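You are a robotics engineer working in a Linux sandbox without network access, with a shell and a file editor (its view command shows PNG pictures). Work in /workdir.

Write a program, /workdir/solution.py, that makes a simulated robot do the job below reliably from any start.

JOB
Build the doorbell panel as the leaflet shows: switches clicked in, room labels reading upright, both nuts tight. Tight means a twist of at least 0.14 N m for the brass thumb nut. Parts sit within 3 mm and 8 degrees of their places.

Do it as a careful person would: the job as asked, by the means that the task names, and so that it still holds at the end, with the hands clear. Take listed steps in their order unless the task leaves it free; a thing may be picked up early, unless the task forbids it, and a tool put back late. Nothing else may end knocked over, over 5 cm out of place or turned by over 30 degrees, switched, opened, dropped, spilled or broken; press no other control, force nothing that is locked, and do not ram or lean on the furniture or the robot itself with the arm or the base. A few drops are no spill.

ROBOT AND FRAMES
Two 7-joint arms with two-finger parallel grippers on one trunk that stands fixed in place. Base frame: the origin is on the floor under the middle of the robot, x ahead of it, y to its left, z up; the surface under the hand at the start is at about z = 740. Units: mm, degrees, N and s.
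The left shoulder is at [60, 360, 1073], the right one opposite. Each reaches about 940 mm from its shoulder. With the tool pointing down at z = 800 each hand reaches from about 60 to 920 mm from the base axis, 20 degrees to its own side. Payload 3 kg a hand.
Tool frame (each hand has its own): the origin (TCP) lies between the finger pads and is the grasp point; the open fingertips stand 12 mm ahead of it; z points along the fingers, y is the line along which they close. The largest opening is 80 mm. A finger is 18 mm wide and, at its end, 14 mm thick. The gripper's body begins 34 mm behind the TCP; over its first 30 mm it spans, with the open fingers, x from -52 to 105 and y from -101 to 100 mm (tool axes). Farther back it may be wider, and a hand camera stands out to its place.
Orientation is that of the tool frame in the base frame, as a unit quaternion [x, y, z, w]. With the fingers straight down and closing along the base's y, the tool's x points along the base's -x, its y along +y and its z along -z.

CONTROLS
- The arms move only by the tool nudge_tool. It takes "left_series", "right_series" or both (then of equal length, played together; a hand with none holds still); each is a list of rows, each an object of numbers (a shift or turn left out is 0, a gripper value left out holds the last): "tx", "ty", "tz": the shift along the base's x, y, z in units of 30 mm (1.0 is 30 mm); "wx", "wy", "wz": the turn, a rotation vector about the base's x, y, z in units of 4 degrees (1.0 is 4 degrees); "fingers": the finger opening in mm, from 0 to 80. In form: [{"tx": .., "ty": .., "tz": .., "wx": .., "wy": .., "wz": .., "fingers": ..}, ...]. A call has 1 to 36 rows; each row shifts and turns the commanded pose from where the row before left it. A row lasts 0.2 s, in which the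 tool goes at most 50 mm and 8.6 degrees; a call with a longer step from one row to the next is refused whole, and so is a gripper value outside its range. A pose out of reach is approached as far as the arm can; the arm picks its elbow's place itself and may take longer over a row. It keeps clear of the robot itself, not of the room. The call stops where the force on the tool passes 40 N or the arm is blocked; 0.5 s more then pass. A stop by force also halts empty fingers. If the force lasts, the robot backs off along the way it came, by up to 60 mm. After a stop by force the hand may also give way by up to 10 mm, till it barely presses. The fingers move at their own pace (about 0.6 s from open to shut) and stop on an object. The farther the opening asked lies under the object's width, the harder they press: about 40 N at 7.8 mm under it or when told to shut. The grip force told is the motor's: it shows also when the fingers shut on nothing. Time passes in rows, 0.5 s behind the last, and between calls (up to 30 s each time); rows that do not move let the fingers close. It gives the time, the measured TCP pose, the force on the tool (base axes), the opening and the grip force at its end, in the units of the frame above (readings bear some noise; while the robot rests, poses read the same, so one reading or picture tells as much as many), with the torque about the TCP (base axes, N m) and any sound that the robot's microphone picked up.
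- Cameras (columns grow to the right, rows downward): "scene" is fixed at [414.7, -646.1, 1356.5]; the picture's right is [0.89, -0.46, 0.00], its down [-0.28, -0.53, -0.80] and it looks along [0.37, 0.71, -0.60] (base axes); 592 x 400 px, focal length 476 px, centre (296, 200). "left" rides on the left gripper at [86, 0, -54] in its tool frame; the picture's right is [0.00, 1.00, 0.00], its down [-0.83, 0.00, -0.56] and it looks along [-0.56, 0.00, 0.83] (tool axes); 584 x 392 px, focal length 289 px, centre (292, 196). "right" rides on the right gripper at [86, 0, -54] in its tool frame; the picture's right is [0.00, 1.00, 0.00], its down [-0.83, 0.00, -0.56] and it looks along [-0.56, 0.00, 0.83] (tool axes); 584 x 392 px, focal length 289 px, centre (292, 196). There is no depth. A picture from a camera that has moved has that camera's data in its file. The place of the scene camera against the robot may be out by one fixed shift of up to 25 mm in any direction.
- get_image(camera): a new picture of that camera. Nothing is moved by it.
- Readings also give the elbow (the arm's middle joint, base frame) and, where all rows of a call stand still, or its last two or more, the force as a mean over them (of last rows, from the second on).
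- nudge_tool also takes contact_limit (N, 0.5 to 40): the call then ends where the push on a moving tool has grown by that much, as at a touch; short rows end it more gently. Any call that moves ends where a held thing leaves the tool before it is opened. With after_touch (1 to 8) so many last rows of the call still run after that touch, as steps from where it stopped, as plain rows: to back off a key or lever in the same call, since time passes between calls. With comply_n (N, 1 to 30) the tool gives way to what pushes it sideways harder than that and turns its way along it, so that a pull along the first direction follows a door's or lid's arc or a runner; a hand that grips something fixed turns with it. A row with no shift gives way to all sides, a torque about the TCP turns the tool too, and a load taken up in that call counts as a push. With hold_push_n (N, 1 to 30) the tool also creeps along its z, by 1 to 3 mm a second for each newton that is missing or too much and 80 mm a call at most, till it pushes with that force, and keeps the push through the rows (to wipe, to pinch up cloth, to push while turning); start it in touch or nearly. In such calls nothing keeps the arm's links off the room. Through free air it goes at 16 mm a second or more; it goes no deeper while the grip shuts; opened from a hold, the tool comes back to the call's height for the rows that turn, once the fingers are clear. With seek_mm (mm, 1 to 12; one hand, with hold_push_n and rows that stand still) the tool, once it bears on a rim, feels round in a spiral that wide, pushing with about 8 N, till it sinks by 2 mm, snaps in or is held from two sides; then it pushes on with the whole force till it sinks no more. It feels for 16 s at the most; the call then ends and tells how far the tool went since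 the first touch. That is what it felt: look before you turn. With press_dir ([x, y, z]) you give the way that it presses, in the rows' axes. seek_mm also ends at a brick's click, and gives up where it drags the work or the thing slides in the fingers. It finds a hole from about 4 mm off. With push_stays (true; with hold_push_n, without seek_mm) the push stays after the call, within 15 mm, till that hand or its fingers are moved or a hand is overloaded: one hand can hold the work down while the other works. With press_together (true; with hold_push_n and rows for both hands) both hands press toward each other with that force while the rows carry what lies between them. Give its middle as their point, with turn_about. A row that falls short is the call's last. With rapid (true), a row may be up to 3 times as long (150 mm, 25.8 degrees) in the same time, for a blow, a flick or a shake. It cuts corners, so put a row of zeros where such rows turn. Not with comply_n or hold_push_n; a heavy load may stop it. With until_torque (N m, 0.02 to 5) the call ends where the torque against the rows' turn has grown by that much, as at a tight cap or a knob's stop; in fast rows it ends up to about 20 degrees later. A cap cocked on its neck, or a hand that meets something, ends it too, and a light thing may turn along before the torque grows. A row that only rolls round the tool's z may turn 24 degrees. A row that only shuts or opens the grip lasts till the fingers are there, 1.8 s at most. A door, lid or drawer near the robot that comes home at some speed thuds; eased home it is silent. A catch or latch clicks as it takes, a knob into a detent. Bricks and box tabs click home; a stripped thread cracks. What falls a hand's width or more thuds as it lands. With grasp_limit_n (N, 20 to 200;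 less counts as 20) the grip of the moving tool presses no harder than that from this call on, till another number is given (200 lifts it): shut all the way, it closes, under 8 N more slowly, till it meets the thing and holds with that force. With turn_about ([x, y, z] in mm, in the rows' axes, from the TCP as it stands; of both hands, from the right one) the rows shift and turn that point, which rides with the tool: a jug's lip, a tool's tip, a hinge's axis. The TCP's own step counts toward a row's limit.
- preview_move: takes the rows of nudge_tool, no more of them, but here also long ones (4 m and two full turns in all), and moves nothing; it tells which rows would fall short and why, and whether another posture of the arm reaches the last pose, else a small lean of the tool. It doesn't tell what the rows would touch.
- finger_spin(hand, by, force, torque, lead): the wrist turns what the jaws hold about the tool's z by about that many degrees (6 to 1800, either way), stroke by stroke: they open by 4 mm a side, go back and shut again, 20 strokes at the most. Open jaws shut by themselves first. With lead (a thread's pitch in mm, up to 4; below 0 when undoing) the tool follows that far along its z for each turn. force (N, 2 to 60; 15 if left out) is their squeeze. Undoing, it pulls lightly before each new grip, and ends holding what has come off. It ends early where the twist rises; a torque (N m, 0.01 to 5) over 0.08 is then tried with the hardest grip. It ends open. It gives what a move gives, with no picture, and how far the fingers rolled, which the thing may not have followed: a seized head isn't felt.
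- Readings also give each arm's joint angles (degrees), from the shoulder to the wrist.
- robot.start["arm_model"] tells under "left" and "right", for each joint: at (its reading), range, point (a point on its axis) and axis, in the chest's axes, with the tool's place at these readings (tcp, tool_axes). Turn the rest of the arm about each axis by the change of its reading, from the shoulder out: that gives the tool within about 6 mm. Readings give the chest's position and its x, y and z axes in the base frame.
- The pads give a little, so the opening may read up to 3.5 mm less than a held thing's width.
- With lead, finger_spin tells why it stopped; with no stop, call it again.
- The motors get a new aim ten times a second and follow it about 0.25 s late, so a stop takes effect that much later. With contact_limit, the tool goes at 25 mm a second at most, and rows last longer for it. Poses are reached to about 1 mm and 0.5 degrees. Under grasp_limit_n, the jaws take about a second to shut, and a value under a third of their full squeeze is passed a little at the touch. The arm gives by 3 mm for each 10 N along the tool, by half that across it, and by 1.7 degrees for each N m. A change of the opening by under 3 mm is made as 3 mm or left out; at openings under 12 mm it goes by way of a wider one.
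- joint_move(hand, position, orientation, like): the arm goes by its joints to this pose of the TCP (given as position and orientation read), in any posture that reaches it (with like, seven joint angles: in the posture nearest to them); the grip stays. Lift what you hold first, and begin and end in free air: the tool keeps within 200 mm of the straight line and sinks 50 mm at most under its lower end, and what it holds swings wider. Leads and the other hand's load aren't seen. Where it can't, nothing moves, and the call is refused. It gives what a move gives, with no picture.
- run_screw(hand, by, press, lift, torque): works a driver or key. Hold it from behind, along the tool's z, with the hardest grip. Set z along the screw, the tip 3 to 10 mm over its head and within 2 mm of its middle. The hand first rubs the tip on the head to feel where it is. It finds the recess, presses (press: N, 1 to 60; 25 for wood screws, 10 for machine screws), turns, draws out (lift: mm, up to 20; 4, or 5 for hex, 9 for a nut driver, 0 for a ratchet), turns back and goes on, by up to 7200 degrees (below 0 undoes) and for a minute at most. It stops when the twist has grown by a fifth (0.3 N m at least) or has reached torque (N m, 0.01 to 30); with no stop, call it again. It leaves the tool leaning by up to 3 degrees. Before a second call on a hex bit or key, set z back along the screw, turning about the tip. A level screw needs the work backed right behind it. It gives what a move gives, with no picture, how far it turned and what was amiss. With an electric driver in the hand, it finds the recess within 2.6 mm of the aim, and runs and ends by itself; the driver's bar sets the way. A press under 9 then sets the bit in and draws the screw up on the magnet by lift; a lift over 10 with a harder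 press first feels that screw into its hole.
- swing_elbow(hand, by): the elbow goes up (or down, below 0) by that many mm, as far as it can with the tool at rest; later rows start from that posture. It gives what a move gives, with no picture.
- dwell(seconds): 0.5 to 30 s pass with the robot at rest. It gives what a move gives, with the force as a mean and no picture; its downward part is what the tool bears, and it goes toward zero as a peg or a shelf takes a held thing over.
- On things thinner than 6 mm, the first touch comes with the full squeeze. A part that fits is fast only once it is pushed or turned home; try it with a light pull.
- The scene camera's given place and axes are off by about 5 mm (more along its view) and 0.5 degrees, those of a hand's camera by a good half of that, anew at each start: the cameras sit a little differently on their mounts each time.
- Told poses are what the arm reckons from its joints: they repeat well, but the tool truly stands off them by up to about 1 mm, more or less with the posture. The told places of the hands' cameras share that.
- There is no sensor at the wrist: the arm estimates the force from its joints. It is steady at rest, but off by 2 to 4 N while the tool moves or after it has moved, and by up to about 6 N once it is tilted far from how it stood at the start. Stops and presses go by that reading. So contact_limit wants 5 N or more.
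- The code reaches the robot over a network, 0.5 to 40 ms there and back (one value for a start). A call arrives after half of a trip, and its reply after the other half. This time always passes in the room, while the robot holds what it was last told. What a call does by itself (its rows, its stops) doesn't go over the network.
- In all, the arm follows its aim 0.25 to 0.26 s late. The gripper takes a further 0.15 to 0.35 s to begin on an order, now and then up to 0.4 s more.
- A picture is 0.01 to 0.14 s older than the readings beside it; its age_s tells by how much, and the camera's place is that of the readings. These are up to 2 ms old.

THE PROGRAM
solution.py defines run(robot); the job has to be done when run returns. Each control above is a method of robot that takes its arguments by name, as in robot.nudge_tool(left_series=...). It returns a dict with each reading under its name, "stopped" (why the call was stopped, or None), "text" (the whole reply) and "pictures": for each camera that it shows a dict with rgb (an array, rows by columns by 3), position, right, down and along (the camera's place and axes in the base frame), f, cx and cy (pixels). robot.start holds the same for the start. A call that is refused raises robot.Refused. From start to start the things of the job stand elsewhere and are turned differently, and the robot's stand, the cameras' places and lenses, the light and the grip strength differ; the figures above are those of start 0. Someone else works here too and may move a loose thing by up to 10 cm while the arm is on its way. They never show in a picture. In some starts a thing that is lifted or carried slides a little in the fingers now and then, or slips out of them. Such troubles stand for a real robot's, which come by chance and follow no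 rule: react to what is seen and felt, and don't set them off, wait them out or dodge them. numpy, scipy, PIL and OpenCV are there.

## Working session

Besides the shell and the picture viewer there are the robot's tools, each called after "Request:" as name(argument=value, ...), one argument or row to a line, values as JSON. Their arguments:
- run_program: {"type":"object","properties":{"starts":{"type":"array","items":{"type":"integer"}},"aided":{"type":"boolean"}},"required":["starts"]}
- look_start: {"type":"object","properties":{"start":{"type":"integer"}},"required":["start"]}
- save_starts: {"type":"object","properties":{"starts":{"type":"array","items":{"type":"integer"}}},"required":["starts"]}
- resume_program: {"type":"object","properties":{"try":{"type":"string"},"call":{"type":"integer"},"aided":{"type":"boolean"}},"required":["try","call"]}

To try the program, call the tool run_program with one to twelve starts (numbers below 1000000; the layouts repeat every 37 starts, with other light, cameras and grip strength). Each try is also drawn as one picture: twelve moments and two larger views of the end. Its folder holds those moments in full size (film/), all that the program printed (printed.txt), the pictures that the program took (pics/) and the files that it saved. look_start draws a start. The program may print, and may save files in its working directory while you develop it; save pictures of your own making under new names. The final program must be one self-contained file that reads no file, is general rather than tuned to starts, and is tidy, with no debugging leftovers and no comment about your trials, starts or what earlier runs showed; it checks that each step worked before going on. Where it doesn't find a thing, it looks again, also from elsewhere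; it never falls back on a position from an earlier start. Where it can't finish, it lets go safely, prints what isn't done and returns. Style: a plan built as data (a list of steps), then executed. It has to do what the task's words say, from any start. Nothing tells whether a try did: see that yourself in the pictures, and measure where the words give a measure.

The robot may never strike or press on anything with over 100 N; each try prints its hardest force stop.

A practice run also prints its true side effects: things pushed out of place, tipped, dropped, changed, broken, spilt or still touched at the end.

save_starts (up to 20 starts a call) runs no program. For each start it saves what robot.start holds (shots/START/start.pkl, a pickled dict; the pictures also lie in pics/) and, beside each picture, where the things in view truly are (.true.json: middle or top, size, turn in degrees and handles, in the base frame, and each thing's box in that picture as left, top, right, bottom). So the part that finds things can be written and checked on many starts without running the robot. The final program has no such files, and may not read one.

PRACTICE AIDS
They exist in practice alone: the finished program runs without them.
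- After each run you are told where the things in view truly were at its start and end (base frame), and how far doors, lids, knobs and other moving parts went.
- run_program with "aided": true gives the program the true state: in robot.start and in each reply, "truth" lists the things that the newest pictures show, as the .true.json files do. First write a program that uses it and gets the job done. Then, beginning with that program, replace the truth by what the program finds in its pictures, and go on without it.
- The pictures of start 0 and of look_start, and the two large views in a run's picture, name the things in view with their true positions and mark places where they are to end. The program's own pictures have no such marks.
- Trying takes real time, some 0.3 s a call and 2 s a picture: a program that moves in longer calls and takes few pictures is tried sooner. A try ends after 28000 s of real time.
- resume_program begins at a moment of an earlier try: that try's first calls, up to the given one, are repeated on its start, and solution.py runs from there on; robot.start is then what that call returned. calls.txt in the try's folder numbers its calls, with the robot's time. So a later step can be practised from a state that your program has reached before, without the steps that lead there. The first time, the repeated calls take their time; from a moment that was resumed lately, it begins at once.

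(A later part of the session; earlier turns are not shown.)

Request:
run_program(
  starts=[3,5,9,13,17,22,25,27,31,33,34,12],
  aided=true,
)

```text
start 3: the program ran to its end; ended at 43 s after 52 calls; force stops 0; side effects: none; picture: runs/013_start3/film.png
truly, at the start (base frame, mm): bell back plate middle [805.0, -75.0, 768.0], turned -80.0 degrees; bell button middle [845.0, 263.0, 749.0], turned -41.0 degrees; red room label middle [750.0, -242.0, 756.0], turned -81.0 degrees; bell button middle [795.0, 120.0, 753.0], turned 90.0 degrees; yellow room label middle [681.0, -254.0, 756.0], turned -81.0 degrees; bell button middle [795.0, 62.0, 753.0], turned 90.0 degrees; blue room label middle [819.0, -231.0, 756.0], turned -81.0 degrees; bell cover middle [764.0, -327.0, 756.0], turned -81.0 degrees; bell switch middle [796.0, 238.0, 750.0], turned 22.0 degrees; bell switch middle [720.0, 120.0, 754.0], turned -90.0 degrees; bell switch middle [720.0, 62.0, 754.0], turned -90.0 degrees; brass thumb nut middle [870.0, 160.0, 752.0], turned 90.0 degrees; brass thumb nut middle [870.0, 80.0, 752.0], turned 90.0 degrees; teal cover tray middle [758.0, -292.0, 746.0], turned -81.0 degrees; teal switch tray middle [795.0, 120.0, 746.0], turned -90.0 degrees
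truly, at the end (base frame, mm): bell back plate middle [805.0, -75.0, 768.0], turned -80.0 degrees; bell button middle [845.0, 263.0, 749.0], turned -41.0 degrees; red room label middle [750.0, -242.0, 756.0], turned -81.0 degrees; bell button middle [795.0, 120.0, 753.0], turned 90.0 degrees; yellow room label middle [681.0, -254.0, 756.0], turned -81.0 degrees; bell button middle [795.0, 62.0, 753.0], turned 90.0 degrees; blue room label middle [819.0, -231.0, 756.0], turned -81.0 degrees; bell cover middle [764.0, -327.0, 756.0], turned -81.0 degrees; bell switch middle [796.0, 238.0, 750.0], turned 22.0 degrees; bell switch middle [720.0, 120.0, 754.0], turned -90.0 degrees; bell switch middle [720.0, 62.0, 754.0], turned -90.0 degrees; brass thumb nut middle [870.0, 160.0, 752.0], turned 90.0 degrees; brass thumb nut middle [870.0, 80.0, 752.0], turned 90.0 degrees; teal cover tray middle [758.0, -292.0, 746.0], turned -81.0 degrees
   #3 t1.9 nudge r [480.1, -400.0, 979.7] F[-0.7, -1.6, 0.8] w79.9 g0.1 j4 149  
   #4 t3.0 nudge l [594.8, 170.2, 1009.9] F[-0.8, 1.2, 0.3] w79.9 g0.0 j4 119  
   #6 t4.3 nudge l [680.3, 199.9, 929.7] F[-2.4, 1.0, 0.6] w79.9 g0.2 j4 106  
   #8 t6.3 nudge l [845.7, 262.9, 814.7] F[-0.9, 0.9, 0.1] w60.0 g0.2 j4 49  
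   #10 t7.4 nudge l [844.7, 263.2, 783.5] F[-1.2, -0.1, 0.3] w60.0 g0.1 j4 48  
   #12 t8.5 nudge l [844.3, 263.3, 839.4] F[-0.3, 1.5, 0.1] w60.0 g0.0 j4 52  
   #13 t9.8 nudge l [796.3, 238.0, 815.0] F[-1.9, 0.4, 1.7] w60.0 g0.1 j4 74  
   #15 t10.7 nudge l [795.7, 237.8, 783.0] F[-1.3, 1.4, 1.0] w60.0 g0.0 j4 73  
   #17 t11.9 nudge l [795.6, 237.7, 840.3] F[-0.3, 1.0, 0.2] w60.0 g0.1 j4 75  
   #18 t13.3 nudge l [831.4, 159.9, 815.5] F[-1.0, 1.1, 1.3] w60.0 g0.0 j4 45  
   #20 t14.1 nudge l [831.4, 159.8, 784.0] F[-1.9, 0.4, 0.7] w60.0 g0.2 j4 42  
   #22 t15.1 nudge l [831.2, 159.8, 838.8] F[-1.0, 0.9, -0.9] w60.0 g0.0 j4 47  
   #23 t17.2 nudge l [729.8, -74.7, 849.1] F[-0.8, 1.1, 0.9] w60.0 g0.1 j4 45  
   #25 t21.1 nudge l [480.8, 400.2, 979.6] F[-0.8, -0.4, 0.9] w79.9 g0.0 j4 149  
   #26 t23.2 nudge r [595.1, -169.2, 1010.4] F[-1.1, -1.8, 0.0] w79.9 g0.0 j4 119  
   #28 t24.6 nudge r [680.3, -200.7, 930.7] F[-0.7, -1.4, 0.4] w79.9 g0.1 j4 106  
   #30 t26.4 nudge r [819.3, -231.5, 816.3] F[-1.4, -2.5, 0.7] w60.0 g0.0 j4 62  
   #32 t27.2 nudge r [819.2, -231.1, 783.6] F[-0.9, -1.6, 0.0] w60.0 g0.0 j4 61  
   #34 t28.2 nudge r [818.7, -231.1, 839.3] F[-1.5, -1.3, -0.5] w60.0 g0.2 j4 64  
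   #35 t29.5 nudge r [749.7, -242.2, 815.2] F[-0.3, -2.6, 1.0] w60.0 g0.1 j4 90  
   #37 t30.2 nudge r [750.5, -241.8, 785.0] F[-1.5, -2.2, 1.4] w60.0 g0.0 j4 89  
   #39 t31.2 nudge r [749.8, -242.7, 839.6] F[-0.9, -0.3, -0.5] w60.0 g0.0 j4 90  
   #40 t32.5 nudge r [681.1, -254.0, 815.2] F[-0.4, -1.0, 0.6] w60.0 g0.0 j4 109  
   #42 t33.3 nudge r [681.2, -253.3, 783.1] F[-1.1, -0.2, 0.0] w60.0 g0.1 j4 108  
   #44 t34.3 nudge r [680.9, -254.1, 839.7] F[-1.3, -1.0, -0.9] w60.0 g0.0 j4 109  
   #45 t35.9 nudge r [764.1, -327.4, 815.5] F[-0.3, -1.8, 0.1] w79.9 g0.0 j4 88  
   #47 t36.9 nudge r [764.2, -327.2, 783.1] F[-1.1, -1.6, 0.4] w79.9 g0.1 j4 87  
   #49 t37.8 nudge r [763.6, -326.8, 839.7] F[-1.8, -1.8, -0.2] w79.9 g0.0 j4 89  
   #50 t40.0 nudge r [759.8, -75.4, 851.3] F[-1.7, -1.7, 1.0] w79.9 g0.1 j4 71  
   #52 t43.1 nudge r [480.2, -399.9, 980.1] F[-1.4, -1.1, -0.1] w79.9 g0.0 j4 149

start 5: the program ran to its end; ended at 44 s after 52 calls; force stops 0; side effects: none; picture: runs/013_start5/film.png
truly, at the start (base frame, mm): bell back plate middle [712.0, -43.0, 768.0], turned 73.0 degrees; bell button middle [710.0, 351.0, 749.0], turned 48.0 degrees; red room label middle [720.0, -241.0, 756.0], turned -100.0 degrees; bell button middle [745.0, 170.0, 753.0], turned 90.0 degrees; yellow room label middle [651.0, -228.0, 756.0], turned -100.0 degrees; bell button middle [745.0, 112.0, 753.0], turned 90.0 degrees; blue room label middle [789.0, -253.0, 756.0], turned -100.0 degrees; bell cover middle [704.0, -325.0, 756.0], turned -100.0 degrees; bell switch middle [767.0, 255.0, 754.0], turned -177.0 degrees; bell switch middle [670.0, 170.0, 754.0], turned -90.0 degrees; bell switch middle [670.0, 112.0, 754.0], turned -90.0 degrees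; brass thumb nut middle [820.0, 210.0, 752.0], turned 90.0 degrees; brass thumb nut middle [820.0, 130.0, 752.0], turned 90.0 degrees; teal switch tray middle [745.0, 170.0, 746.0], turned -90.0 degrees; teal cover tray middle [711.0, -290.0, 746.0], turned -100.0 degrees
truly, at the end (base frame, mm): bell back plate middle [712.0, -43.0, 768.0], turned 73.0 degrees; bell button middle [710.0, 351.0, 749.0], turned 48.0 degrees; red room label middle [720.0, -241.0, 756.0], turned -100.0 degrees; bell button middle [745.0, 170.0, 753.0], turned 90.0 degrees; yellow room label middle [651.0, -228.0, 756.0], turned -100.0 degrees; bell button middle [745.0, 112.0, 753.0], turned 90.0 degrees; blue room label middle [789.0, -253.0, 756.0], turned -100.0 degrees; bell cover middle [704.0, -325.0, 756.0], turned -100.0 degrees; bell switch middle [767.0, 255.0, 754.0], turned -177.0 degrees; bell switch middle [670.0, 170.0, 754.0], turned -90.0 degrees; bell switch middle [670.0, 112.0, 754.0], turned -90.0 degrees; brass thumb nut middle [820.0, 210.0, 752.0], turned 90.0 degrees; brass thumb nut middle [820.0, 130.0, 752.0], turned 90.0 degrees; teal cover tray middle [711.0, -290.0, 746.0], turned -100.0 degrees; teal switch tray middle [745.0, 170.0, 746.0], turned -90.0 degrees
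   #3 t2.0 nudge r [479.6, -400.1, 980.2] F[-0.4, 0.3, 2.3] w80.0 g0.1 j4 149  
   #4 t3.4 nudge l [595.2, 169.6, 1010.0] F[-1.2, 2.3, 0.7] w80.0 g0.0 j4 119  
   #6 t4.9 nudge l [679.7, 200.4, 929.6] F[-0.9, 0.3, 1.1] w80.0 g0.1 j4 106  
   #8 t7.0 nudge l [709.7, 350.8, 815.6] F[-0.9, 0.4, 0.3] w60.0 g0.1 j4 104  
   #10 t7.7 nudge l [710.6, 350.9, 783.7] F[-2.2, 0.0, 0.6] w60.0 g0.1 j4 103  
   #12 t8.7 nudge l [709.6, 350.5, 839.3] F[-2.0, -0.2, -1.3] w60.0 g0.0 j4 104  
   #13 t10.3 nudge l [767.0, 254.9, 814.6] F[-0.3, 1.5, -0.5] w60.0 g0.1 j4 85  
   #15 t11.2 nudge l [766.3, 254.7, 783.1] F[-1.0, 1.5, 0.1] w60.0 g0.1 j4 84  
   #17 t12.2 nudge l [766.6, 254.8, 839.3] F[-0.9, 2.0, -0.5] w60.0 g0.0 j4 86  
   #18 t13.4 nudge l [820.0, 209.9, 815.4] F[-0.1, -0.7, 0.3] w60.0 g0.0 j4 61  
   #20 t14.3 nudge l [819.5, 209.9, 782.3] F[-1.5, 1.2, 0.5] w60.0 g0.0 j4 59  
   #22 t15.2 nudge l [819.9, 210.5, 839.1] F[-0.9, 2.3, -1.4] w60.0 g0.0 j4 62  
   #23 t17.4 nudge l [712.3, -42.1, 850.1] F[-0.5, -0.3, -1.6] w60.0 g0.1 j4 66  
   #25 t20.9 nudge l [478.8, 399.9, 980.8] F[-0.4, -0.8, 0.4] w80.0 g0.1 j4 149  
   #26 t23.8 nudge r [595.4, -170.6, 1009.2] F[-0.7, -1.2, 2.4] w80.0 g0.1 j4 119  
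   #28 t25.9 nudge r [679.7, -198.7, 930.0] F[0.9, 0.4, 2.5] w80.0 g0.1 j4 106  
   #30 t27.4 nudge r [650.8, -227.9, 814.4] F[0.9, -0.8, 1.6] w60.0 g0.1 j4 115  
   #32 t28.1 nudge r [651.4, -227.5, 783.9] F[0.4, 0.0, 3.0] w60.0 g0.1 j4 114  
   #34 t29.1 nudge r [650.9, -227.0, 840.2] F[1.0, 0.6, 1.0] w60.0 g0.0 j4 115  
   #35 t30.4 nudge r [720.7, -240.6, 815.5] F[1.1, -0.4, 1.8] w60.0 g0.2 j4 98  
   #37 t31.1 nudge r [720.5, -240.4, 784.3] F[-0.7, 1.1, 2.8] w60.0 g0.0 j4 97  
   #39 t32.1 nudge r [720.1, -240.4, 839.0] F[0.4, 0.4, 0.2] w60.0 g0.1 j4 99  
   #40 t33.4 nudge r [789.2, -252.8, 815.2] F[0.0, 0.5, 1.8] w60.0 g0.0 j4 77  
   #42 t34.3 nudge r [788.8, -252.5, 782.8] F[-0.2, 0.8, 1.5] w60.0 g0.1 j4 76  
   #44 t35.3 nudge r [789.2, -252.5, 839.8] F[-0.5, -0.8, 0.1] w60.0 g0.1 j4 78  
   #45 t36.8 nudge r [704.5, -324.5, 815.4] F[0.7, -0.7, 1.4] w80.0 g0.0 j4 105  
   #47 t37.7 nudge r [703.8, -324.7, 782.6] F[0.1, -1.3, 2.2] w80.0 g0.1 j4 104  
   #49 t38.6 nudge r [703.5, -324.7, 839.2] F[0.3, -0.1, -0.2] w80.0 g0.0 j4 106  
   #50 t40.9 nudge r [711.7, -43.4, 850.1] F[-0.6, -0.7, 0.8] w80.0 g0.0 j4 82  
   #52 t44.1 nudge r [479.8, -401.3, 979.1] F[-0.2, -1.2, 0.2] w80.0 g0.1 j4 149

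start 9: the program ran to its end; ended at 46 s after 52 calls; force stops 0; side effects: none; picture: runs/013_start9/film.png
truly, at the start (base frame, mm): bell back plate middle [738.0, -24.0, 768.0], turned -96.0 degrees; bell button middle [841.0, 262.0, 753.0], turned 100.0 degrees; red room label middle [748.0, -235.0, 756.0], turned -64.0 degrees; bell button middle [752.0, 183.0, 753.0], turned 91.0 degrees; yellow room label middle [686.0, -266.0, 756.0], turned -64.0 degrees; bell button middle [752.0, 125.0, 753.0], turned 91.0 degrees; blue room label middle [811.0, -204.0, 756.0], turned -64.0 degrees; bell cover middle [786.0, -312.0, 756.0], turned -64.0 degrees; bell switch middle [756.0, 346.0, 750.0], turned -29.0 degrees; bell switch middle [677.0, 182.0, 754.0], turned -89.0 degrees; bell switch middle [677.0, 124.0, 754.0], turned -89.0 degrees; brass thumb nut middle [826.0, 223.0, 752.0], turned 91.0 degrees; brass thumb nut middle [827.0, 143.0, 752.0], turned 91.0 degrees; teal cover tray middle [770.0, -279.0, 746.0], turned -64.0 degrees; teal switch tray middle [752.0, 183.0, 746.0], turned -89.0 degrees
truly, at the end (base frame, mm): bell back plate middle [738.0, -24.0, 768.0], turned -96.0 degrees; bell button middle [841.0, 262.0, 753.0], turned 100.0 degrees; red room label middle [748.0, -235.0, 756.0], turned -64.0 degrees; bell button middle [752.0, 183.0, 753.0], turned 91.0 degrees; yellow room label middle [686.0, -266.0, 756.0], turned -64.0 degrees; bell button middle [752.0, 125.0, 753.0], turned 91.0 degrees; blue room label middle [811.0, -204.0, 756.0], turned -64.0 degrees; bell cover middle [786.0, -312.0, 756.0], turned -64.0 degrees; bell switch middle [756.0, 346.0, 750.0], turned -29.0 degrees; bell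 switch middle [677.0, 182.0, 754.0], turned -89.0 degrees; bell switch middle [677.0, 124.0, 754.0], turned -89.0 degrees; brass thumb nut middle [826.0, 223.0, 752.0], turned 91.0 degrees; brass thumb nut middle [827.0, 143.0, 752.0], turned 91.0 degrees; teal cover tray middle [770.0, -279.0, 746.0], turned -64.0 degrees; teal switch tray middle [752.0, 183.0, 746.0], turned -89.0 degrees
   #3 t2.3 nudge r [479.7, -400.0, 979.9] F[0.2, 0.1, 0.4] w79.9 g0.0 j4 149  
   #4 t4.0 nudge l [595.2, 169.8, 1009.6] F[-1.2, 1.1, -0.8] w79.9 g0.0 j4 119  
   #6 t5.5 nudge l [679.5, 199.8, 930.3] F[-2.0, 1.3, 0.7] w79.9 g0.2 j4 106  
   #8 t7.5 nudge l [755.8, 345.7, 815.6] F[-0.8, -0.7, 1.0] w60.1 g0.1 j4 91  
   #10 t8.2 nudge l [755.9, 345.3, 784.0] F[-1.4, 1.0, -0.1] w60.1 g0.0 j4 90  
   #12 t9.2 nudge l [755.5, 345.6, 839.5] F[0.4, -0.3, -1.9] w60.1 g0.1 j4 92  
   #13 t10.7 nudge l [841.8, 261.3, 815.9] F[-1.3, 0.3, -1.1] w60.1 g0.1 j4 52  
   #15 t11.9 nudge l [840.9, 261.2, 782.7] F[-0.3, 2.0, -0.5] w60.1 g0.1 j4 50  
   #17 t12.9 nudge l [840.7, 261.6, 838.9] F[0.6, 0.9, -1.1] w60.1 g0.0 j4 54  
   #18 t14.2 nudge l [826.3, 222.4, 815.5] F[-1.0, 1.3, 0.2] w60.1 g0.1 j4 58  
   #20 t15.2 nudge l [826.2, 223.0, 782.7] F[0.3, 0.4, -0.2] w60.1 g0.2 j4 56  
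   #22 t16.3 nudge l [826.1, 223.0, 839.4] F[0.2, 1.4, -1.7] w60.1 g0.1 j4 60  
   #23 t18.4 nudge l [737.9, -24.3, 849.7] F[0.0, 1.5, -1.9] w60.1 g0.0 j4 59  
   #25 t22.8 nudge l [480.7, 399.3, 981.0] F[-2.5, -1.1, -0.2] w79.9 g0.0 j4 149  
   #26 t24.9 nudge r [594.8, -169.3, 1010.3] F[-1.5, -2.0, 1.3] w79.9 g0.0 j4 119  
   #28 t26.3 nudge r [680.8, -200.1, 930.2] F[-0.5, -0.1, 1.7] w79.9 g0.1 j4 106  
   #30 t28.1 nudge r [811.6, -204.2, 816.4] F[0.2, -1.0, 1.2] w60.1 g0.0 j4 64  
   #32 t29.1 nudge r [811.5, -204.2, 783.5] F[-1.3, 0.2, 0.8] w60.1 g0.1 j4 62  
   #34 t30.1 nudge r [811.2, -203.5, 839.8] F[0.2, 0.9, 0.6] w60.1 g0.1 j4 65  
   #35 t31.6 nudge r [748.1, -235.8, 815.1] F[0.0, -2.3, 0.5] w60.1 g0.1 j4 90  
   #37 t32.4 nudge r [749.3, -234.9, 784.6] F[-0.1, -0.8, 0.4] w60.1 g0.1 j4 89  
   #39 t33.4 nudge r [747.4, -235.1, 839.9] F[0.8, -1.0, 0.4] w60.1 g0.0 j4 91  
   #40 t34.5 nudge r [686.5, -265.8, 815.5] F[-0.6, 0.6, 1.2] w60.1 g0.0 j4 108  
   #42 t35.3 nudge r [686.6, -266.0, 783.5] F[-1.0, -0.9, 1.1] w60.1 g0.0 j4 107  
   #44 t36.3 nudge r [685.8, -266.2, 839.5] F[-0.4, 0.0, 0.0] w60.1 g0.0 j4 108  
   #45 t38.0 nudge r [785.8, -312.1, 814.7] F[-0.2, 0.2, 0.5] w79.9 g0.0 j4 81  
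   #47 t38.9 nudge r [786.2, -311.6, 783.0] F[-1.0, -0.4, 0.4] w79.9 g0.0 j4 79  
   #49 t39.9 nudge r [785.8, -312.3, 838.9] F[0.1, -0.3, 0.2] w79.9 g0.0 j4 81  
   #50 t42.2 nudge r [738.7, -24.8, 850.0] F[-0.6, -0.4, -0.1] w79.9 g0.0 j4 69  
   #52 t45.6 nudge r [480.0, -399.7, 980.0] F[-0.8, 0.2, 0.1] w79.9 g0.1 j4 149

start 13: the program ran to its end; ended at 46 s after 52 calls; force stops 0; side effects: none; picture: runs/013_start13/film.png
truly, at the start (base frame, mm): bell back plate middle [792.0, 59.0, 768.0], turned -96.0 degrees; bell button middle [845.0, 356.0, 753.0], turned 63.0 degrees; red room label middle [691.0, -110.0, 756.0], turned -90.0 degrees; bell button middle [745.0, 270.0, 753.0], turned 90.0 degrees; yellow room label middle [621.0, -110.0, 756.0], turned -90.0 degrees; bell button middle [745.0, 212.0, 753.0], turned 90.0 degrees; blue room label middle [761.0, -109.0, 756.0], turned -90.0 degrees; bell cover middle [691.0, -196.0, 756.0], turned -90.0 degrees; bell switch middle [767.0, 433.0, 750.0], turned 0.0 degrees; bell switch middle [670.0, 270.0, 754.0], turned -90.0 degrees; bell switch middle [670.0, 212.0, 754.0], turned -90.0 degrees; brass thumb nut middle [820.0, 310.0, 752.0], turned 90.0 degrees; brass thumb nut middle [820.0, 230.0, 752.0], turned 90.0 degrees; teal switch tray middle [745.0, 270.0, 746.0], turned -90.0 degrees; teal cover tray middle [691.0, -160.0, 746.0], turned -90.0 degrees
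truly, at the end (base frame, mm): bell back plate middle [792.0, 59.0, 768.0], turned -96.0 degrees; bell button middle [845.0, 356.0, 753.0], turned 63.0 degrees; red room label middle [691.0, -110.0, 756.0], turned -90.0 degrees; bell button middle [745.0, 270.0, 753.0], turned 90.0 degrees; yellow room label middle [621.0, -110.0, 756.0], turned -90.0 degrees; bell button middle [745.0, 212.0, 753.0], turned 90.0 degrees; blue room label middle [761.0, -109.0, 756.0], turned -90.0 degrees; bell cover middle [691.0, -196.0, 756.0], turned -90.0 degrees; bell switch middle [767.0, 433.0, 750.0], turned 0.0 degrees; bell switch middle [670.0, 270.0, 754.0], turned -90.0 degrees; bell switch middle [670.0, 212.0, 754.0], turned -90.0 degrees; brass thumb nut middle [820.0, 310.0, 752.0], turned 90.0 degrees; brass thumb nut middle [820.0, 230.0, 752.0], turned 90.0 degrees; teal switch tray middle [745.0, 270.0, 746.0], turned -90.0 degrees; teal cover tray middle [691.0, -160.0, 746.0], turned -90.0 degrees
   #3 t2.9 nudge r [479.9, -399.1, 980.0] F[0.4, 0.2, -2.3] w80.0 g0.1 j4 149  
   #4 t4.2 nudge l [595.1, 169.6, 1009.5] F[-1.1, -0.2, 1.8] w80.0 g0.1 j4 119  
   #6 t5.6 nudge l [679.7, 200.6, 930.5] F[-1.3, -0.5, 1.5] w80.0 g0.0 j4 106  
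   #8 t8.0 nudge l [767.7, 433.4, 815.9] F[-1.8, -0.6, 1.2] w60.1 g0.1 j4 86  
   #10 t8.9 nudge l [767.1, 432.7, 783.0] F[-1.1, 0.5, 0.7] w60.1 g0.1 j4 85  
   #12 t9.9 nudge l [766.9, 432.8, 840.2] F[0.3, 0.0, 1.4] w60.1 g0.1 j4 87  
   #13 t11.6 nudge l [844.9, 355.7, 814.5] F[-0.5, 0.1, 1.2] w60.1 g0.2 j4 54  
   #15 t12.5 nudge l [844.9, 356.1, 782.7] F[-0.8, -0.8, 0.9] w60.1 g0.1 j4 52  
   #17 t13.7 nudge l [845.1, 356.2, 840.5] F[0.1, -1.7, 2.3] w60.1 g0.1 j4 55  
   #18 t14.9 nudge l [820.3, 309.9, 815.4] F[-1.1, 0.0, 0.7] w60.1 g0.1 j4 67  
   #20 t15.7 nudge l [820.6, 310.1, 784.0] F[-0.5, 0.1, 1.4] w60.1 g0.0 j4 65  
   #22 t16.7 nudge l [820.0, 310.4, 839.5] F[-1.7, -0.1, 1.4] w60.1 g0.1 j4 68  
   #23 t18.9 nudge l [760.0, 59.3, 850.0] F[-0.3, -0.1, 2.0] w60.1 g0.0 j4 68  
   #25 t22.2 nudge l [479.2, 400.6, 979.7] F[-0.3, 0.3, 2.8] w80.0 g0.0 j4 149  
   #26 t24.4 nudge r [595.0, -169.3, 1010.3] F[-2.9, -0.3, -2.9] w80.0 g0.0 j4 119  
   #28 t25.8 nudge r [680.2, -200.8, 931.2] F[-2.0, -1.7, -0.4] w80.0 g0.0 j4 106  
   #30 t27.6 nudge r [761.6, -109.1, 815.8] F[-1.5, 1.4, -0.6] w60.1 g0.0 j4 74  
   #32 t28.4 nudge r [761.8, -109.3, 784.7] F[-2.5, -1.9, -1.0] w60.1 g0.0 j4 73  
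   #34 t29.5 nudge r [761.1, -109.5, 839.7] F[-1.3, 0.6, -3.1] w60.1 g0.1 j4 75  
   #35 t31.0 nudge r [690.8, -110.4, 814.8] F[-1.6, -1.4, -2.6] w60.1 g0.0 j4 96  
   #37 t31.9 nudge r [690.3, -110.2, 782.7] F[-1.6, -0.6, -1.8] w60.1 g0.1 j4 95  
   #39 t32.9 nudge r [690.4, -110.1, 839.0] F[-1.8, 1.2, -2.3] w60.1 g0.0 j4 97  
   #40 t34.0 nudge r [620.5, -110.1, 815.7] F[-2.9, 0.9, -0.8] w60.1 g0.0 j4 113  
   #42 t34.8 nudge r [621.0, -110.3, 782.7] F[-0.1, -0.4, -2.3] w60.1 g0.1 j4 112  
   #44 t36.0 nudge r [620.7, -110.1, 840.1] F[-1.6, 0.0, -1.2] w60.1 g0.0 j4 113  
   #45 t37.6 nudge r [691.1, -196.3, 814.7] F[-2.1, 0.8, -2.3] w80.0 g0.0 j4 103  
   #47 t38.6 nudge r [691.2, -196.3, 782.6] F[-1.5, 1.8, -2.2] w80.0 g0.0 j4 102  
   #49 t39.6 nudge r [691.1, -196.3, 839.7] F[-1.7, -0.1, -2.5] w80.0 g0.1 j4 104  
   #50 t41.9 nudge r [742.2, 58.8, 849.2] F[-1.6, 0.6, -3.6] w80.0 g0.2 j4 43  
   #52 t45.7 nudge r [479.3, -400.3, 979.7] F[-2.0, 0.0, -0.7] w80.0 g0.0 j4 149

start 17: the program ran to its end; ended at 46 s after 52 calls; force stops 0; side effects: none; picture: runs/013_start17/film.png
truly, at the start (base frame, mm): bell back plate middle [769.0, 64.0, 768.0], turned -93.0 degrees; bell button middle [852.0, 353.0, 753.0], turned -22.0 degrees; red room label middle [754.0, -95.0, 756.0], turned -76.0 degrees; bell button middle [745.0, 270.0, 753.0], turned 90.0 degrees; yellow room label middle [686.0, -112.0, 756.0], turned -76.0 degrees; bell button middle [745.0, 212.0, 753.0], turned 90.0 degrees; blue room label middle [822.0, -79.0, 756.0], turned -76.0 degrees; bell cover middle [774.0, -179.0, 756.0], turned -76.0 degrees; bell switch middle [789.0, 430.0, 750.0], turned -78.0 degrees; bell switch middle [670.0, 270.0, 754.0],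 turned -90.0 degrees; bell switch middle [670.0, 212.0, 754.0], turned -90.0 degrees; brass thumb nut middle [820.0, 310.0, 752.0], turned 90.0 degrees; brass thumb nut middle [820.0, 230.0, 752.0], turned 90.0 degrees; teal cover tray middle [766.0, -144.0, 746.0], turned -76.0 degrees; teal switch tray middle [745.0, 270.0, 746.0], turned -90.0 degrees
truly, at the end (base frame, mm): bell back plate middle [769.0, 64.0, 768.0], turned -93.0 degrees; bell button middle [852.0, 353.0, 753.0], turned -22.0 degrees; red room label middle [754.0, -95.0, 756.0], turned -76.0 degrees; bell button middle [745.0, 270.0, 753.0], turned 90.0 degrees; yellow room label middle [686.0, -112.0, 756.0], turned -76.0 degrees; bell button middle [745.0, 212.0, 753.0], turned 90.0 degrees; blue room label middle [822.0, -79.0, 756.0], turned -76.0 degrees; bell cover middle [774.0, -179.0, 756.0], turned -76.0 degrees; bell switch middle [789.0, 430.0, 750.0], turned -78.0 degrees; bell switch middle [670.0, 270.0, 754.0], turned -90.0 degrees; bell switch middle [670.0, 212.0, 754.0], turned -90.0 degrees; brass thumb nut middle [820.0, 310.0, 752.0], turned 90.0 degrees; brass thumb nut middle [820.0, 230.0, 752.0], turned 90.0 degrees; teal switch tray middle [745.0, 270.0, 746.0], turned -90.0 degrees
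   #3 t2.8 nudge r [480.0, -400.0, 980.0] F[-0.1, 1.9, -1.3] w79.9 g0.0 j4 149  
   #4 t4.9 nudge l [595.2, 169.4, 1010.5] F[-1.6, 0.0, -0.5] w79.9 g0.1 j4 119  
   #6 t6.2 nudge l [680.1, 200.9, 930.0] F[-1.2, -1.3, -1.2] w79.9 g0.1 j4 106  
   #8 t8.8 nudge l [788.8, 430.6, 815.8] F[-1.5, 0.3, 0.3] w60.1 g0.2 j4 79  
   #10 t9.7 nudge l [788.9, 430.2, 782.8] F[-1.4, -1.2, 0.3] w60.1 g0.1 j4 78  
   #12 t10.6 nudge l [788.8, 430.3, 839.6] F[-0.2, -0.9, -0.5] w60.1 g0.1 j4 80  
   #13 t11.9 nudge l [852.5, 352.3, 816.5] F[0.3, -0.7, 0.2] w60.1 g0.1 j4 49  
   #15 t12.8 nudge l [851.7, 353.3, 782.4] F[-0.3, -0.2, -0.8] w60.1 g0.1 j4 46  
   #17 t13.9 nudge l [851.7, 353.1, 839.6] F[-1.0, 0.3, -0.6] w60.1 g0.1 j4 50  
   #18 t15.2 nudge l [819.8, 309.7, 814.8] F[-1.8, 0.4, -0.6] w60.1 g0.1 j4 67  
   #20 t15.9 nudge l [820.6, 309.9, 784.9] F[-0.7, -0.4, -0.1] w60.1 g0.1 j4 65  
   #22 t16.9 nudge l [820.3, 310.1, 839.8] F[-0.3, 0.9, -1.2] w60.1 g0.0 j4 68  
   #23 t19.0 nudge l [759.6, 64.3, 850.0] F[-0.7, -0.4, 0.7] w60.1 g0.1 j4 69  
   #25 t22.5 nudge l [478.6, 399.7, 980.3] F[-2.8, 0.2, -1.2] w79.9 g0.0 j4 149  
   #26 t24.6 nudge r [595.1, -169.2, 1010.7] F[-0.1, 0.6, -0.9] w79.9 g0.0 j4 119  
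   #28 t25.9 nudge r [679.9, -199.7, 929.8] F[-0.3, 0.9, 0.0] w79.9 g0.0 j4 106  
   #30 t27.9 nudge r [807.4, -77.8, 815.5] F[0.5, 0.5, -0.5] w60.1 g0.0 j4 42  
   #32 t28.8 nudge r [806.7, -78.5, 782.2] F[-1.9, 0.8, -1.2] w60.1 g0.0 j4 39  
   #34 t29.8 nudge r [807.1, -78.7, 839.7] F[-1.6, 1.3, -0.4] w60.1 g0.0 j4 44  
   #35 t30.9 nudge r [754.2, -93.7, 815.5] F[0.5, 0.6, -1.2] w60.1 g0.1 j4 75  
   #37 t31.8 nudge r [754.6, -95.0, 782.9] F[0.3, 1.2, -1.8] w60.1 g0.1 j4 74  
   #39 t32.7 nudge r [754.1, -94.9, 840.1] F[0.1, 1.5, 0.2] w60.1 g0.1 j4 76  
   #40 t34.0 nudge r [686.0, -111.7, 815.6] F[-0.3, 0.2, -0.3] w60.1 g0.2 j4 98  
   #42 t34.8 nudge r [686.1, -112.1, 783.2] F[0.0, -0.7, 0.8] w60.1 g0.1 j4 96  
   #44 t35.8 nudge r [686.1, -111.6, 840.2] F[1.3, -0.1, -2.3] w60.1 g0.1 j4 98  
   #45 t37.4 nudge r [774.0, -179.3, 815.0] F[0.6, 0.9, -2.5] w79.9 g0.0 j4 78  
   #47 t38.3 nudge r [773.8, -179.4, 783.0] F[-0.7, 0.2, -0.5] w79.9 g0.1 j4 76  
   #49 t39.3 nudge r [774.1, -179.6, 839.3] F[0.2, 1.8, -1.6] w79.9 g0.0 j4 78  
   #50 t41.4 nudge r [739.1, 63.8, 850.6] F[0.1, 1.6, -0.9] w79.9 g0.0 j4 43  
   #52 t45.9 nudge r [480.2, -399.2, 979.6] F[1.1, 1.5, 0.3] w79.9 g0.0 j4 149

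start 22: the program ran to its end; ended at 44 s after 52 calls; force stops 0; side effects: none; picture: runs/013_start22/film.png
truly, at the start (base frame, mm): bell back plate middle [741.0, -37.0, 768.0], turned -104.0 degrees; bell button middle [722.0, 288.0, 749.0], turned 144.0 degrees; red room label middle [742.0, -196.0, 756.0], turned -90.0 degrees; bell button middle [745.0, 170.0, 753.0], turned 90.0 degrees; yellow room label middle [672.0, -195.0, 756.0], turned -90.0 degrees; bell button middle [745.0, 112.0, 753.0], turned 90.0 degrees; blue room label middle [812.0, -196.0, 756.0], turned -90.0 degrees; bell cover middle [741.0, -282.0, 756.0], turned -90.0 degrees; bell switch middle [635.0, 240.0, 754.0], turned 47.0 degrees; bell switch middle [670.0, 170.0, 754.0], turned -90.0 degrees; bell switch middle [670.0, 112.0, 754.0], turned -90.0 degrees; brass thumb nut middle [820.0, 210.0, 752.0], turned 90.0 degrees; brass thumb nut middle [820.0, 130.0, 752.0], turned 90.0 degrees; teal cover tray middle [741.0, -246.0, 746.0], turned -90.0 degrees; teal switch tray middle [745.0, 170.0, 746.0], turned -90.0 degrees
truly, at the end (base frame, mm): bell back plate middle [741.0, -37.0, 768.0], turned -104.0 degrees; bell button middle [722.0, 288.0, 749.0], turned 144.0 degrees; red room label middle [742.0, -196.0, 756.0], turned -90.0 degrees; bell button middle [745.0, 170.0, 753.0], turned 90.0 degrees; yellow room label middle [672.0, -195.0, 756.0], turned -90.0 degrees; bell button middle [745.0, 112.0, 753.0], turned 90.0 degrees; blue room label middle [812.0, -196.0, 756.0], turned -90.0 degrees; bell cover middle [741.0, -282.0, 756.0], turned -90.0 degrees; bell switch middle [635.0, 240.0, 754.0], turned 47.0 degrees; bell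 switch middle [670.0, 170.0, 754.0], turned -90.0 degrees; bell switch middle [670.0, 112.0, 754.0], turned -90.0 degrees; brass thumb nut middle [820.0, 210.0, 752.0], turned 90.0 degrees; brass thumb nut middle [820.0, 130.0, 752.0], turned 90.0 degrees; teal cover tray middle [741.0, -246.0, 746.0], turned -90.0 degrees; teal switch tray middle [745.0, 170.0, 746.0], turned -90.0 degrees
   #3 t2.2 nudge r [479.4, -400.7, 979.5] F[-0.3, -0.9, -1.1] w79.9 g0.1 j4 149  
   #4 t3.5 nudge l [594.8, 169.2, 1009.6] F[-1.3, -0.5, -0.2] w79.9 g0.1 j4 119  
   #6 t4.9 nudge l [679.9, 200.6, 929.7] F[-2.2, -0.6, 0.4] w79.9 g0.0 j4 106  
   #8 t6.5 nudge l [722.6, 288.4, 815.8] F[-0.9, -1.4, 1.0] w59.9 g0.0 j4 100  
   #10 t7.4 nudge l [721.9, 287.8, 782.9] F[-0.7, -1.9, -0.4] w59.9 g0.1 j4 99  
   #12 t8.3 nudge l [721.6, 288.3, 839.6] F[0.4, 0.8, -1.2] w59.9 g0.0 j4 100  
   #13 t10.2 nudge l [635.1, 240.2, 814.8] F[-0.4, -1.4, 0.1] w59.9 g0.1 j4 118  
   #15 t11.0 nudge l [635.6, 239.0, 783.3] F[0.0, -1.1, -1.3] w59.9 g0.1 j4 117  
   #17 t11.9 nudge l [635.2, 240.2, 839.8] F[-0.8, -0.1, -1.5] w59.9 g0.0 j4 119  
   #18 t13.8 nudge l [819.5, 209.6, 815.1] F[0.2, -0.4, 1.0] w59.9 g0.0 j4 60  
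   #20 t14.8 nudge l [819.6, 210.3, 783.3] F[-1.3, -0.5, -0.6] w59.9 g0.0 j4 59  
   #22 t15.7 nudge l [819.6, 210.4, 839.2] F[-2.4, 0.3, -1.9] w59.9 g0.1 j4 62  
   #23 t17.8 nudge l [741.3, -36.7, 850.6] F[0.3, 0.5, -1.4] w59.9 g0.1 j4 53  
   #25 t21.6 nudge l [479.2, 399.7, 979.5] F[0.9, -0.8, -1.6] w79.9 g0.1 j4 149  
   #26 t23.7 nudge r [594.6, -169.5, 1009.2] F[1.1, -0.6, -1.1] w79.9 g0.1 j4 119  
   #28 t25.2 nudge r [680.0, -200.4, 930.2] F[0.5, -0.7, 0.4] w79.9 g0.2 j4 106  
   #30 t26.5 nudge r [672.3, -194.3, 815.3] F[0.3, -0.8, -0.9] w59.9 g0.1 j4 108  
   #32 t27.4 nudge r [671.9, -194.8, 783.3] F[0.8, -0.9, 1.0] w59.9 g0.2 j4 107  
   #34 t28.4 nudge r [671.2, -194.9, 839.6] F[1.6, -1.9, -1.5] w59.9 g0.1 j4 109  
   #35 t29.7 nudge r [742.4, -195.8, 815.6] F[0.5, -0.1, -0.4] w59.9 g0.0 j4 89  
   #37 t30.6 nudge r [741.9, -195.7, 782.6] F[0.2, -0.7, -0.1] w59.9 g0.1 j4 88  
   #39 t31.5 nudge r [742.1, -196.2, 839.7] F[0.3, -0.1, 0.3] w59.9 g0.1 j4 90  
   #40 t32.8 nudge r [812.0, -195.7, 815.1] F[0.2, 0.0, -0.1] w59.9 g0.1 j4 63  
   #42 t33.7 nudge r [811.6, -195.9, 783.0] F[-0.2, 0.0, -0.9] w59.9 g0.0 j4 62  
   #44 t34.6 nudge r [811.6, -195.9, 840.0] F[0.0, -1.0, -1.6] w59.9 g0.1 j4 64  
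   #45 t36.3 nudge r [740.9, -281.7, 814.8] F[0.4, -0.8, -0.4] w79.9 g0.0 j4 94  
   #47 t37.2 nudge r [741.2, -282.0, 782.8] F[-0.7, -2.4, -0.1] w79.9 g0.1 j4 93  
   #49 t38.1 nudge r [741.1, -282.3, 839.6] F[0.2, -0.5, -1.1] w79.9 g0.2 j4 95  
   #50 t40.2 nudge r [741.3, -37.3, 849.8] F[0.4, -0.5, 0.4] w79.9 g0.2 j4 71  
   #52 t43.6 nudge r [480.0, -400.0, 980.3] F[0.6, -1.0, -0.4] w79.9 g0.1 j4 149

start 25: the program ran to its end; ended at 51 s after 52 calls; force stops 0; side effects: none; picture: runs/013_start25/film.png
truly, at the start (base frame, mm): bell back plate middle [791.0, 51.0, 768.0], turned -80.0 degrees; bell button middle [667.0, 335.0, 753.0], turned 121.0 degrees; red room label middle [736.0, -119.0, 756.0], turned -92.0 degrees; bell button middle [759.0, 271.0, 753.0], turned 92.0 degrees; yellow room label middle [666.0, -116.0, 756.0], turned -92.0 degrees; bell button middle [760.0, 213.0, 753.0], turned 92.0 degrees; blue room label middle [806.0, -122.0, 756.0], turned -92.0 degrees; bell cover middle [732.0, -205.0, 756.0], turned -92.0 degrees; bell switch middle [778.0, 416.0, 750.0], turned -162.0 degrees; bell switch middle [684.0, 268.0, 754.0], turned -88.0 degrees; bell switch middle [685.0, 210.0, 754.0], turned -88.0 degrees; brass thumb nut middle [833.0, 313.0, 752.0], turned 92.0 degrees; brass thumb nut middle [835.0, 233.0, 752.0], turned 92.0 degrees; teal cover tray middle [734.0, -169.0, 746.0], turned -92.0 degrees
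truly, at the end (base frame, mm): bell back plate middle [791.0, 51.0, 768.0], turned -80.0 degrees; bell button middle [667.0, 335.0, 753.0], turned 121.0 degrees; red room label middle [736.0, -119.0, 756.0], turned -92.0 degrees; bell button middle [759.0, 271.0, 753.0], turned 92.0 degrees; yellow room label middle [666.0, -116.0, 756.0], turned -92.0 degrees; bell button middle [760.0, 213.0, 753.0], turned 92.0 degrees; blue room label middle [806.0, -122.0, 756.0], turned -92.0 degrees; bell cover middle [732.0, -205.0, 756.0], turned -92.0 degrees; bell switch middle [778.0, 416.0, 750.0], turned -162.0 degrees; bell switch middle [684.0, 268.0, 754.0], turned -88.0 degrees; bell switch middle [685.0, 210.0, 754.0], turned -88.0 degrees; brass thumb nut middle [833.0, 313.0, 752.0], turned 92.0 degrees; brass thumb nut middle [835.0, 233.0, 752.0], turned 92.0 degrees; teal switch tray middle [759.0, 271.0, 746.0], turned -88.0 degrees; teal cover tray middle [734.0, -169.0, 746.0], turned -92.0 degrees
   #3 t3.5 nudge r [480.8, -399.6, 980.4] F[-1.1, 1.4, -0.5] w79.9 g0.1 j4 149  
   #4 t7.4 nudge l [596.2, 170.4, 1010.3] F[1.4, -0.2, -0.2] w79.9 g0.1 j4 118  
   #6 t8.8 nudge l [680.5, 200.1, 930.3] F[0.6, 0.6, 2.2] w79.9 g0.1 j4 105  
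   #8 t11.1 nudge l [778.8, 416.6, 815.4] F[-0.1, 0.0, -0.3] w60.1 g0.0 j4 83  
   #10 t12.1 nudge l [777.9, 416.6, 782.8] F[1.6, 0.9, -0.1] w60.1 g0.1 j4 81  
   #12 t13.1 nudge l [777.7, 416.6, 839.3] F[2.2, -0.7, 0.3] w60.1 g0.0 j4 83  
   #13 t14.8 nudge l [667.0, 335.1, 814.5] F[0.5, -0.5, -0.8] w60.1 g0.0 j4 113  
   #15 t15.5 nudge l [666.8, 335.2, 783.0] F[-0.3, 0.6, -0.3] w60.1 g0.1 j4 112  
   #17 t16.5 nudge l [667.2, 335.1, 839.6] F[-0.1, 1.6, -0.5] w60.1 g0.1 j4 114  
   #18 t18.4 nudge l [833.6, 312.2, 814.8] F[0.5, 0.4, 1.2] w60.1 g0.1 j4 60  
   #20 t19.2 nudge l [833.8, 312.7, 784.4] F[1.7, -0.2, 0.7] w60.1 g0.0 j4 58  
   #22 t20.3 nudge l [832.9, 313.5, 839.8] F[0.7, 1.4, 1.1] w60.1 g0.1 j4 60  
   #23 t22.8 nudge l [759.8, 50.8, 850.3] F[1.1, 1.1, -1.0] w60.1 g0.1 j4 65  
   #25 t26.2 nudge l [479.9, 399.3, 980.3] F[0.8, 0.4, -1.9] w79.9 g0.0 j4 149  
   #26 t29.1 nudge r [594.4, -171.0, 1009.8] F[-0.3, 1.8, -0.3] w79.9 g0.0 j4 119  
   #28 t31.2 nudge r [679.9, -199.6, 930.5] F[1.0, 0.7, 0.1] w79.9 g0.0 j4 106  
   #30 t32.9 nudge r [665.4, -116.0, 814.9] F[-1.2, 0.8, -0.9] w60.1 g0.0 j4 103  
   #32 t33.9 nudge r [665.7, -115.7, 782.9] F[-0.6, 0.5, -0.8] w60.1 g0.0 j4 102  
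   #34 t34.8 nudge r [665.5, -115.9, 840.4] F[-1.3, 1.3, -1.0] w60.1 g0.1 j4 104  
   #35 t36.3 nudge r [736.5, -119.1, 815.4] F[1.0, 1.9, 1.1] w60.1 g0.0 j4 84  
   #37 t37.3 nudge r [735.8, -119.2, 783.3] F[-0.2, 0.4, -0.6] w60.1 g0.1 j4 83  
   #39 t38.2 nudge r [735.8, -118.6, 840.0] F[-1.2, 0.2, -1.5] w60.1 g0.1 j4 85  
   #40 t39.7 nudge r [806.0, -122.3, 815.3] F[-0.1, 0.6, -0.3] w60.1 g0.1 j4 56  
   #42 t40.7 nudge r [805.6, -121.3, 782.4] F[-1.0, 0.0, -0.2] w60.1 g0.0 j4 54  
   #44 t41.6 nudge r [805.7, -121.8, 839.8] F[-0.9, -0.1, -1.6] w60.1 g0.1 j4 56  
   #45 t43.3 nudge r [731.2, -205.0, 814.8] F[1.3, 0.6, 0.4] w79.9 g0.1 j4 93  
   #47 t44.3 nudge r [731.6, -205.1, 783.0] F[0.1, -0.7, 0.6] w79.9 g0.0 j4 92  
   #49 t45.2 nudge r [731.6, -205.0, 839.8] F[-1.2, 1.0, -0.3] w79.9 g0.1 j4 93  
   #50 t47.5 nudge r [744.1, 51.9, 850.1] F[-0.1, 0.5, 1.0] w79.9 g0.0 j4 44  
   #52 t51.3 nudge r [478.8, -399.6, 980.2] F[-0.3, 0.4, -1.2] w79.9 g0.1 j4 149

start 27: the program ran to its end; ended at 44 s after 52 calls; force stops 0; side effects: none; picture: runs/013_start27/film.png
truly, at the start (base frame, mm): bell back plate middle [766.0, -137.0, 768.0], turned -98.0 degrees; bell button middle [782.0, 235.0, 749.0], turned -34.0 degrees; red room label middle [704.0, -333.0, 756.0], turned -73.0 degrees; bell button middle [745.0, 70.0, 753.0], turned 90.0 degrees; yellow room label middle [637.0, -353.0, 756.0], turned -73.0 degrees; bell button middle [745.0, 12.0, 753.0], turned 90.0 degrees; blue room label middle [771.0, -313.0, 756.0], turned -73.0 degrees; bell cover middle [729.0, -415.0, 756.0], turned -73.0 degrees; bell switch middle [685.0, 186.0, 750.0], turned -86.0 degrees; bell switch middle [670.0, 70.0, 754.0], turned -90.0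 degrees; bell switch middle [670.0, 12.0, 754.0], turned -90.0 degrees; brass thumb nut middle [820.0, 110.0, 752.0], turned 90.0 degrees; brass thumb nut middle [820.0, 30.0, 752.0], turned 90.0 degrees; teal cover tray middle [719.0, -381.0, 746.0], turned -73.0 degrees; teal switch tray middle [745.0, 70.0, 746.0], turned -90.0 degrees
truly, at the end (base frame, mm): bell back plate middle [766.0, -137.0, 768.0], turned -98.0 degrees; bell button middle [782.0, 235.0, 749.0], turned -34.0 degrees; red room label middle [704.0, -333.0, 756.0], turned -73.0 degrees; bell button middle [745.0, 70.0, 753.0], turned 90.0 degrees; yellow room label middle [637.0, -353.0, 756.0], turned -73.0 degrees; bell button middle [745.0, 12.0, 753.0], turned 90.0 degrees; blue room label middle [771.0, -313.0, 756.0], turned -73.0 degrees; bell cover middle [729.0, -415.0, 756.0], turned -73.0 degrees; bell switch middle [685.0, 186.0, 750.0], turned -86.0 degrees; bell switch middle [670.0, 70.0, 754.0], turned -90.0 degrees; bell switch middle [670.0, 12.0, 754.0], turned -90.0 degrees; brass thumb nut middle [820.0, 110.0, 752.0], turned 90.0 degrees; brass thumb nut middle [820.0, 30.0, 752.0], turned 90.0 degrees; teal cover tray middle [719.0, -381.0, 746.0], turned -73.0 degrees
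   #3 t1.7 nudge r [480.1, -400.6, 980.0] F[0.4, 1.6, 1.3] w80.0 g0.1 j4 149  
   #4 t2.9 nudge l [594.6, 169.8, 1009.3] F[0.6, -0.6, 0.3] w80.0 g0.1 j4 119  
   #6 t4.3 nudge l [680.1, 200.2, 930.6] F[0.8, -1.3, -0.1] w80.0 g0.1 j4 106  
   #8 t6.3 nudge l [782.2, 235.2, 815.0] F[1.0, -1.2, 0.4] w60.1 g0.1 j4 79  
   #10 t7.3 nudge l [781.6, 235.2, 782.8] F[0.6, -2.1, -0.7] w60.1 g0.1 j4 78  
   #12 t8.4 nudge l [782.3, 235.0, 840.1] F[1.7, -1.1, -0.9] w60.1 g0.1 j4 80  
   #13 t9.9 nudge l [684.9, 185.8, 815.3] F[0.9, -1.3, -0.1] w60.1 g0.1 j4 104  
   #15 t10.7 nudge l [684.7, 186.6, 784.3] F[0.9, -1.4, -0.8] w60.1 g0.1 j4 103  
   #17 t11.8 nudge l [684.9, 186.5, 840.0] F[0.8, -1.3, -1.5] w60.1 g0.0 j4 104  
   #18 t13.6 nudge l [816.4, 110.4, 815.8] F[-0.9, -1.3, 0.0] w60.1 g0.1 j4 44  
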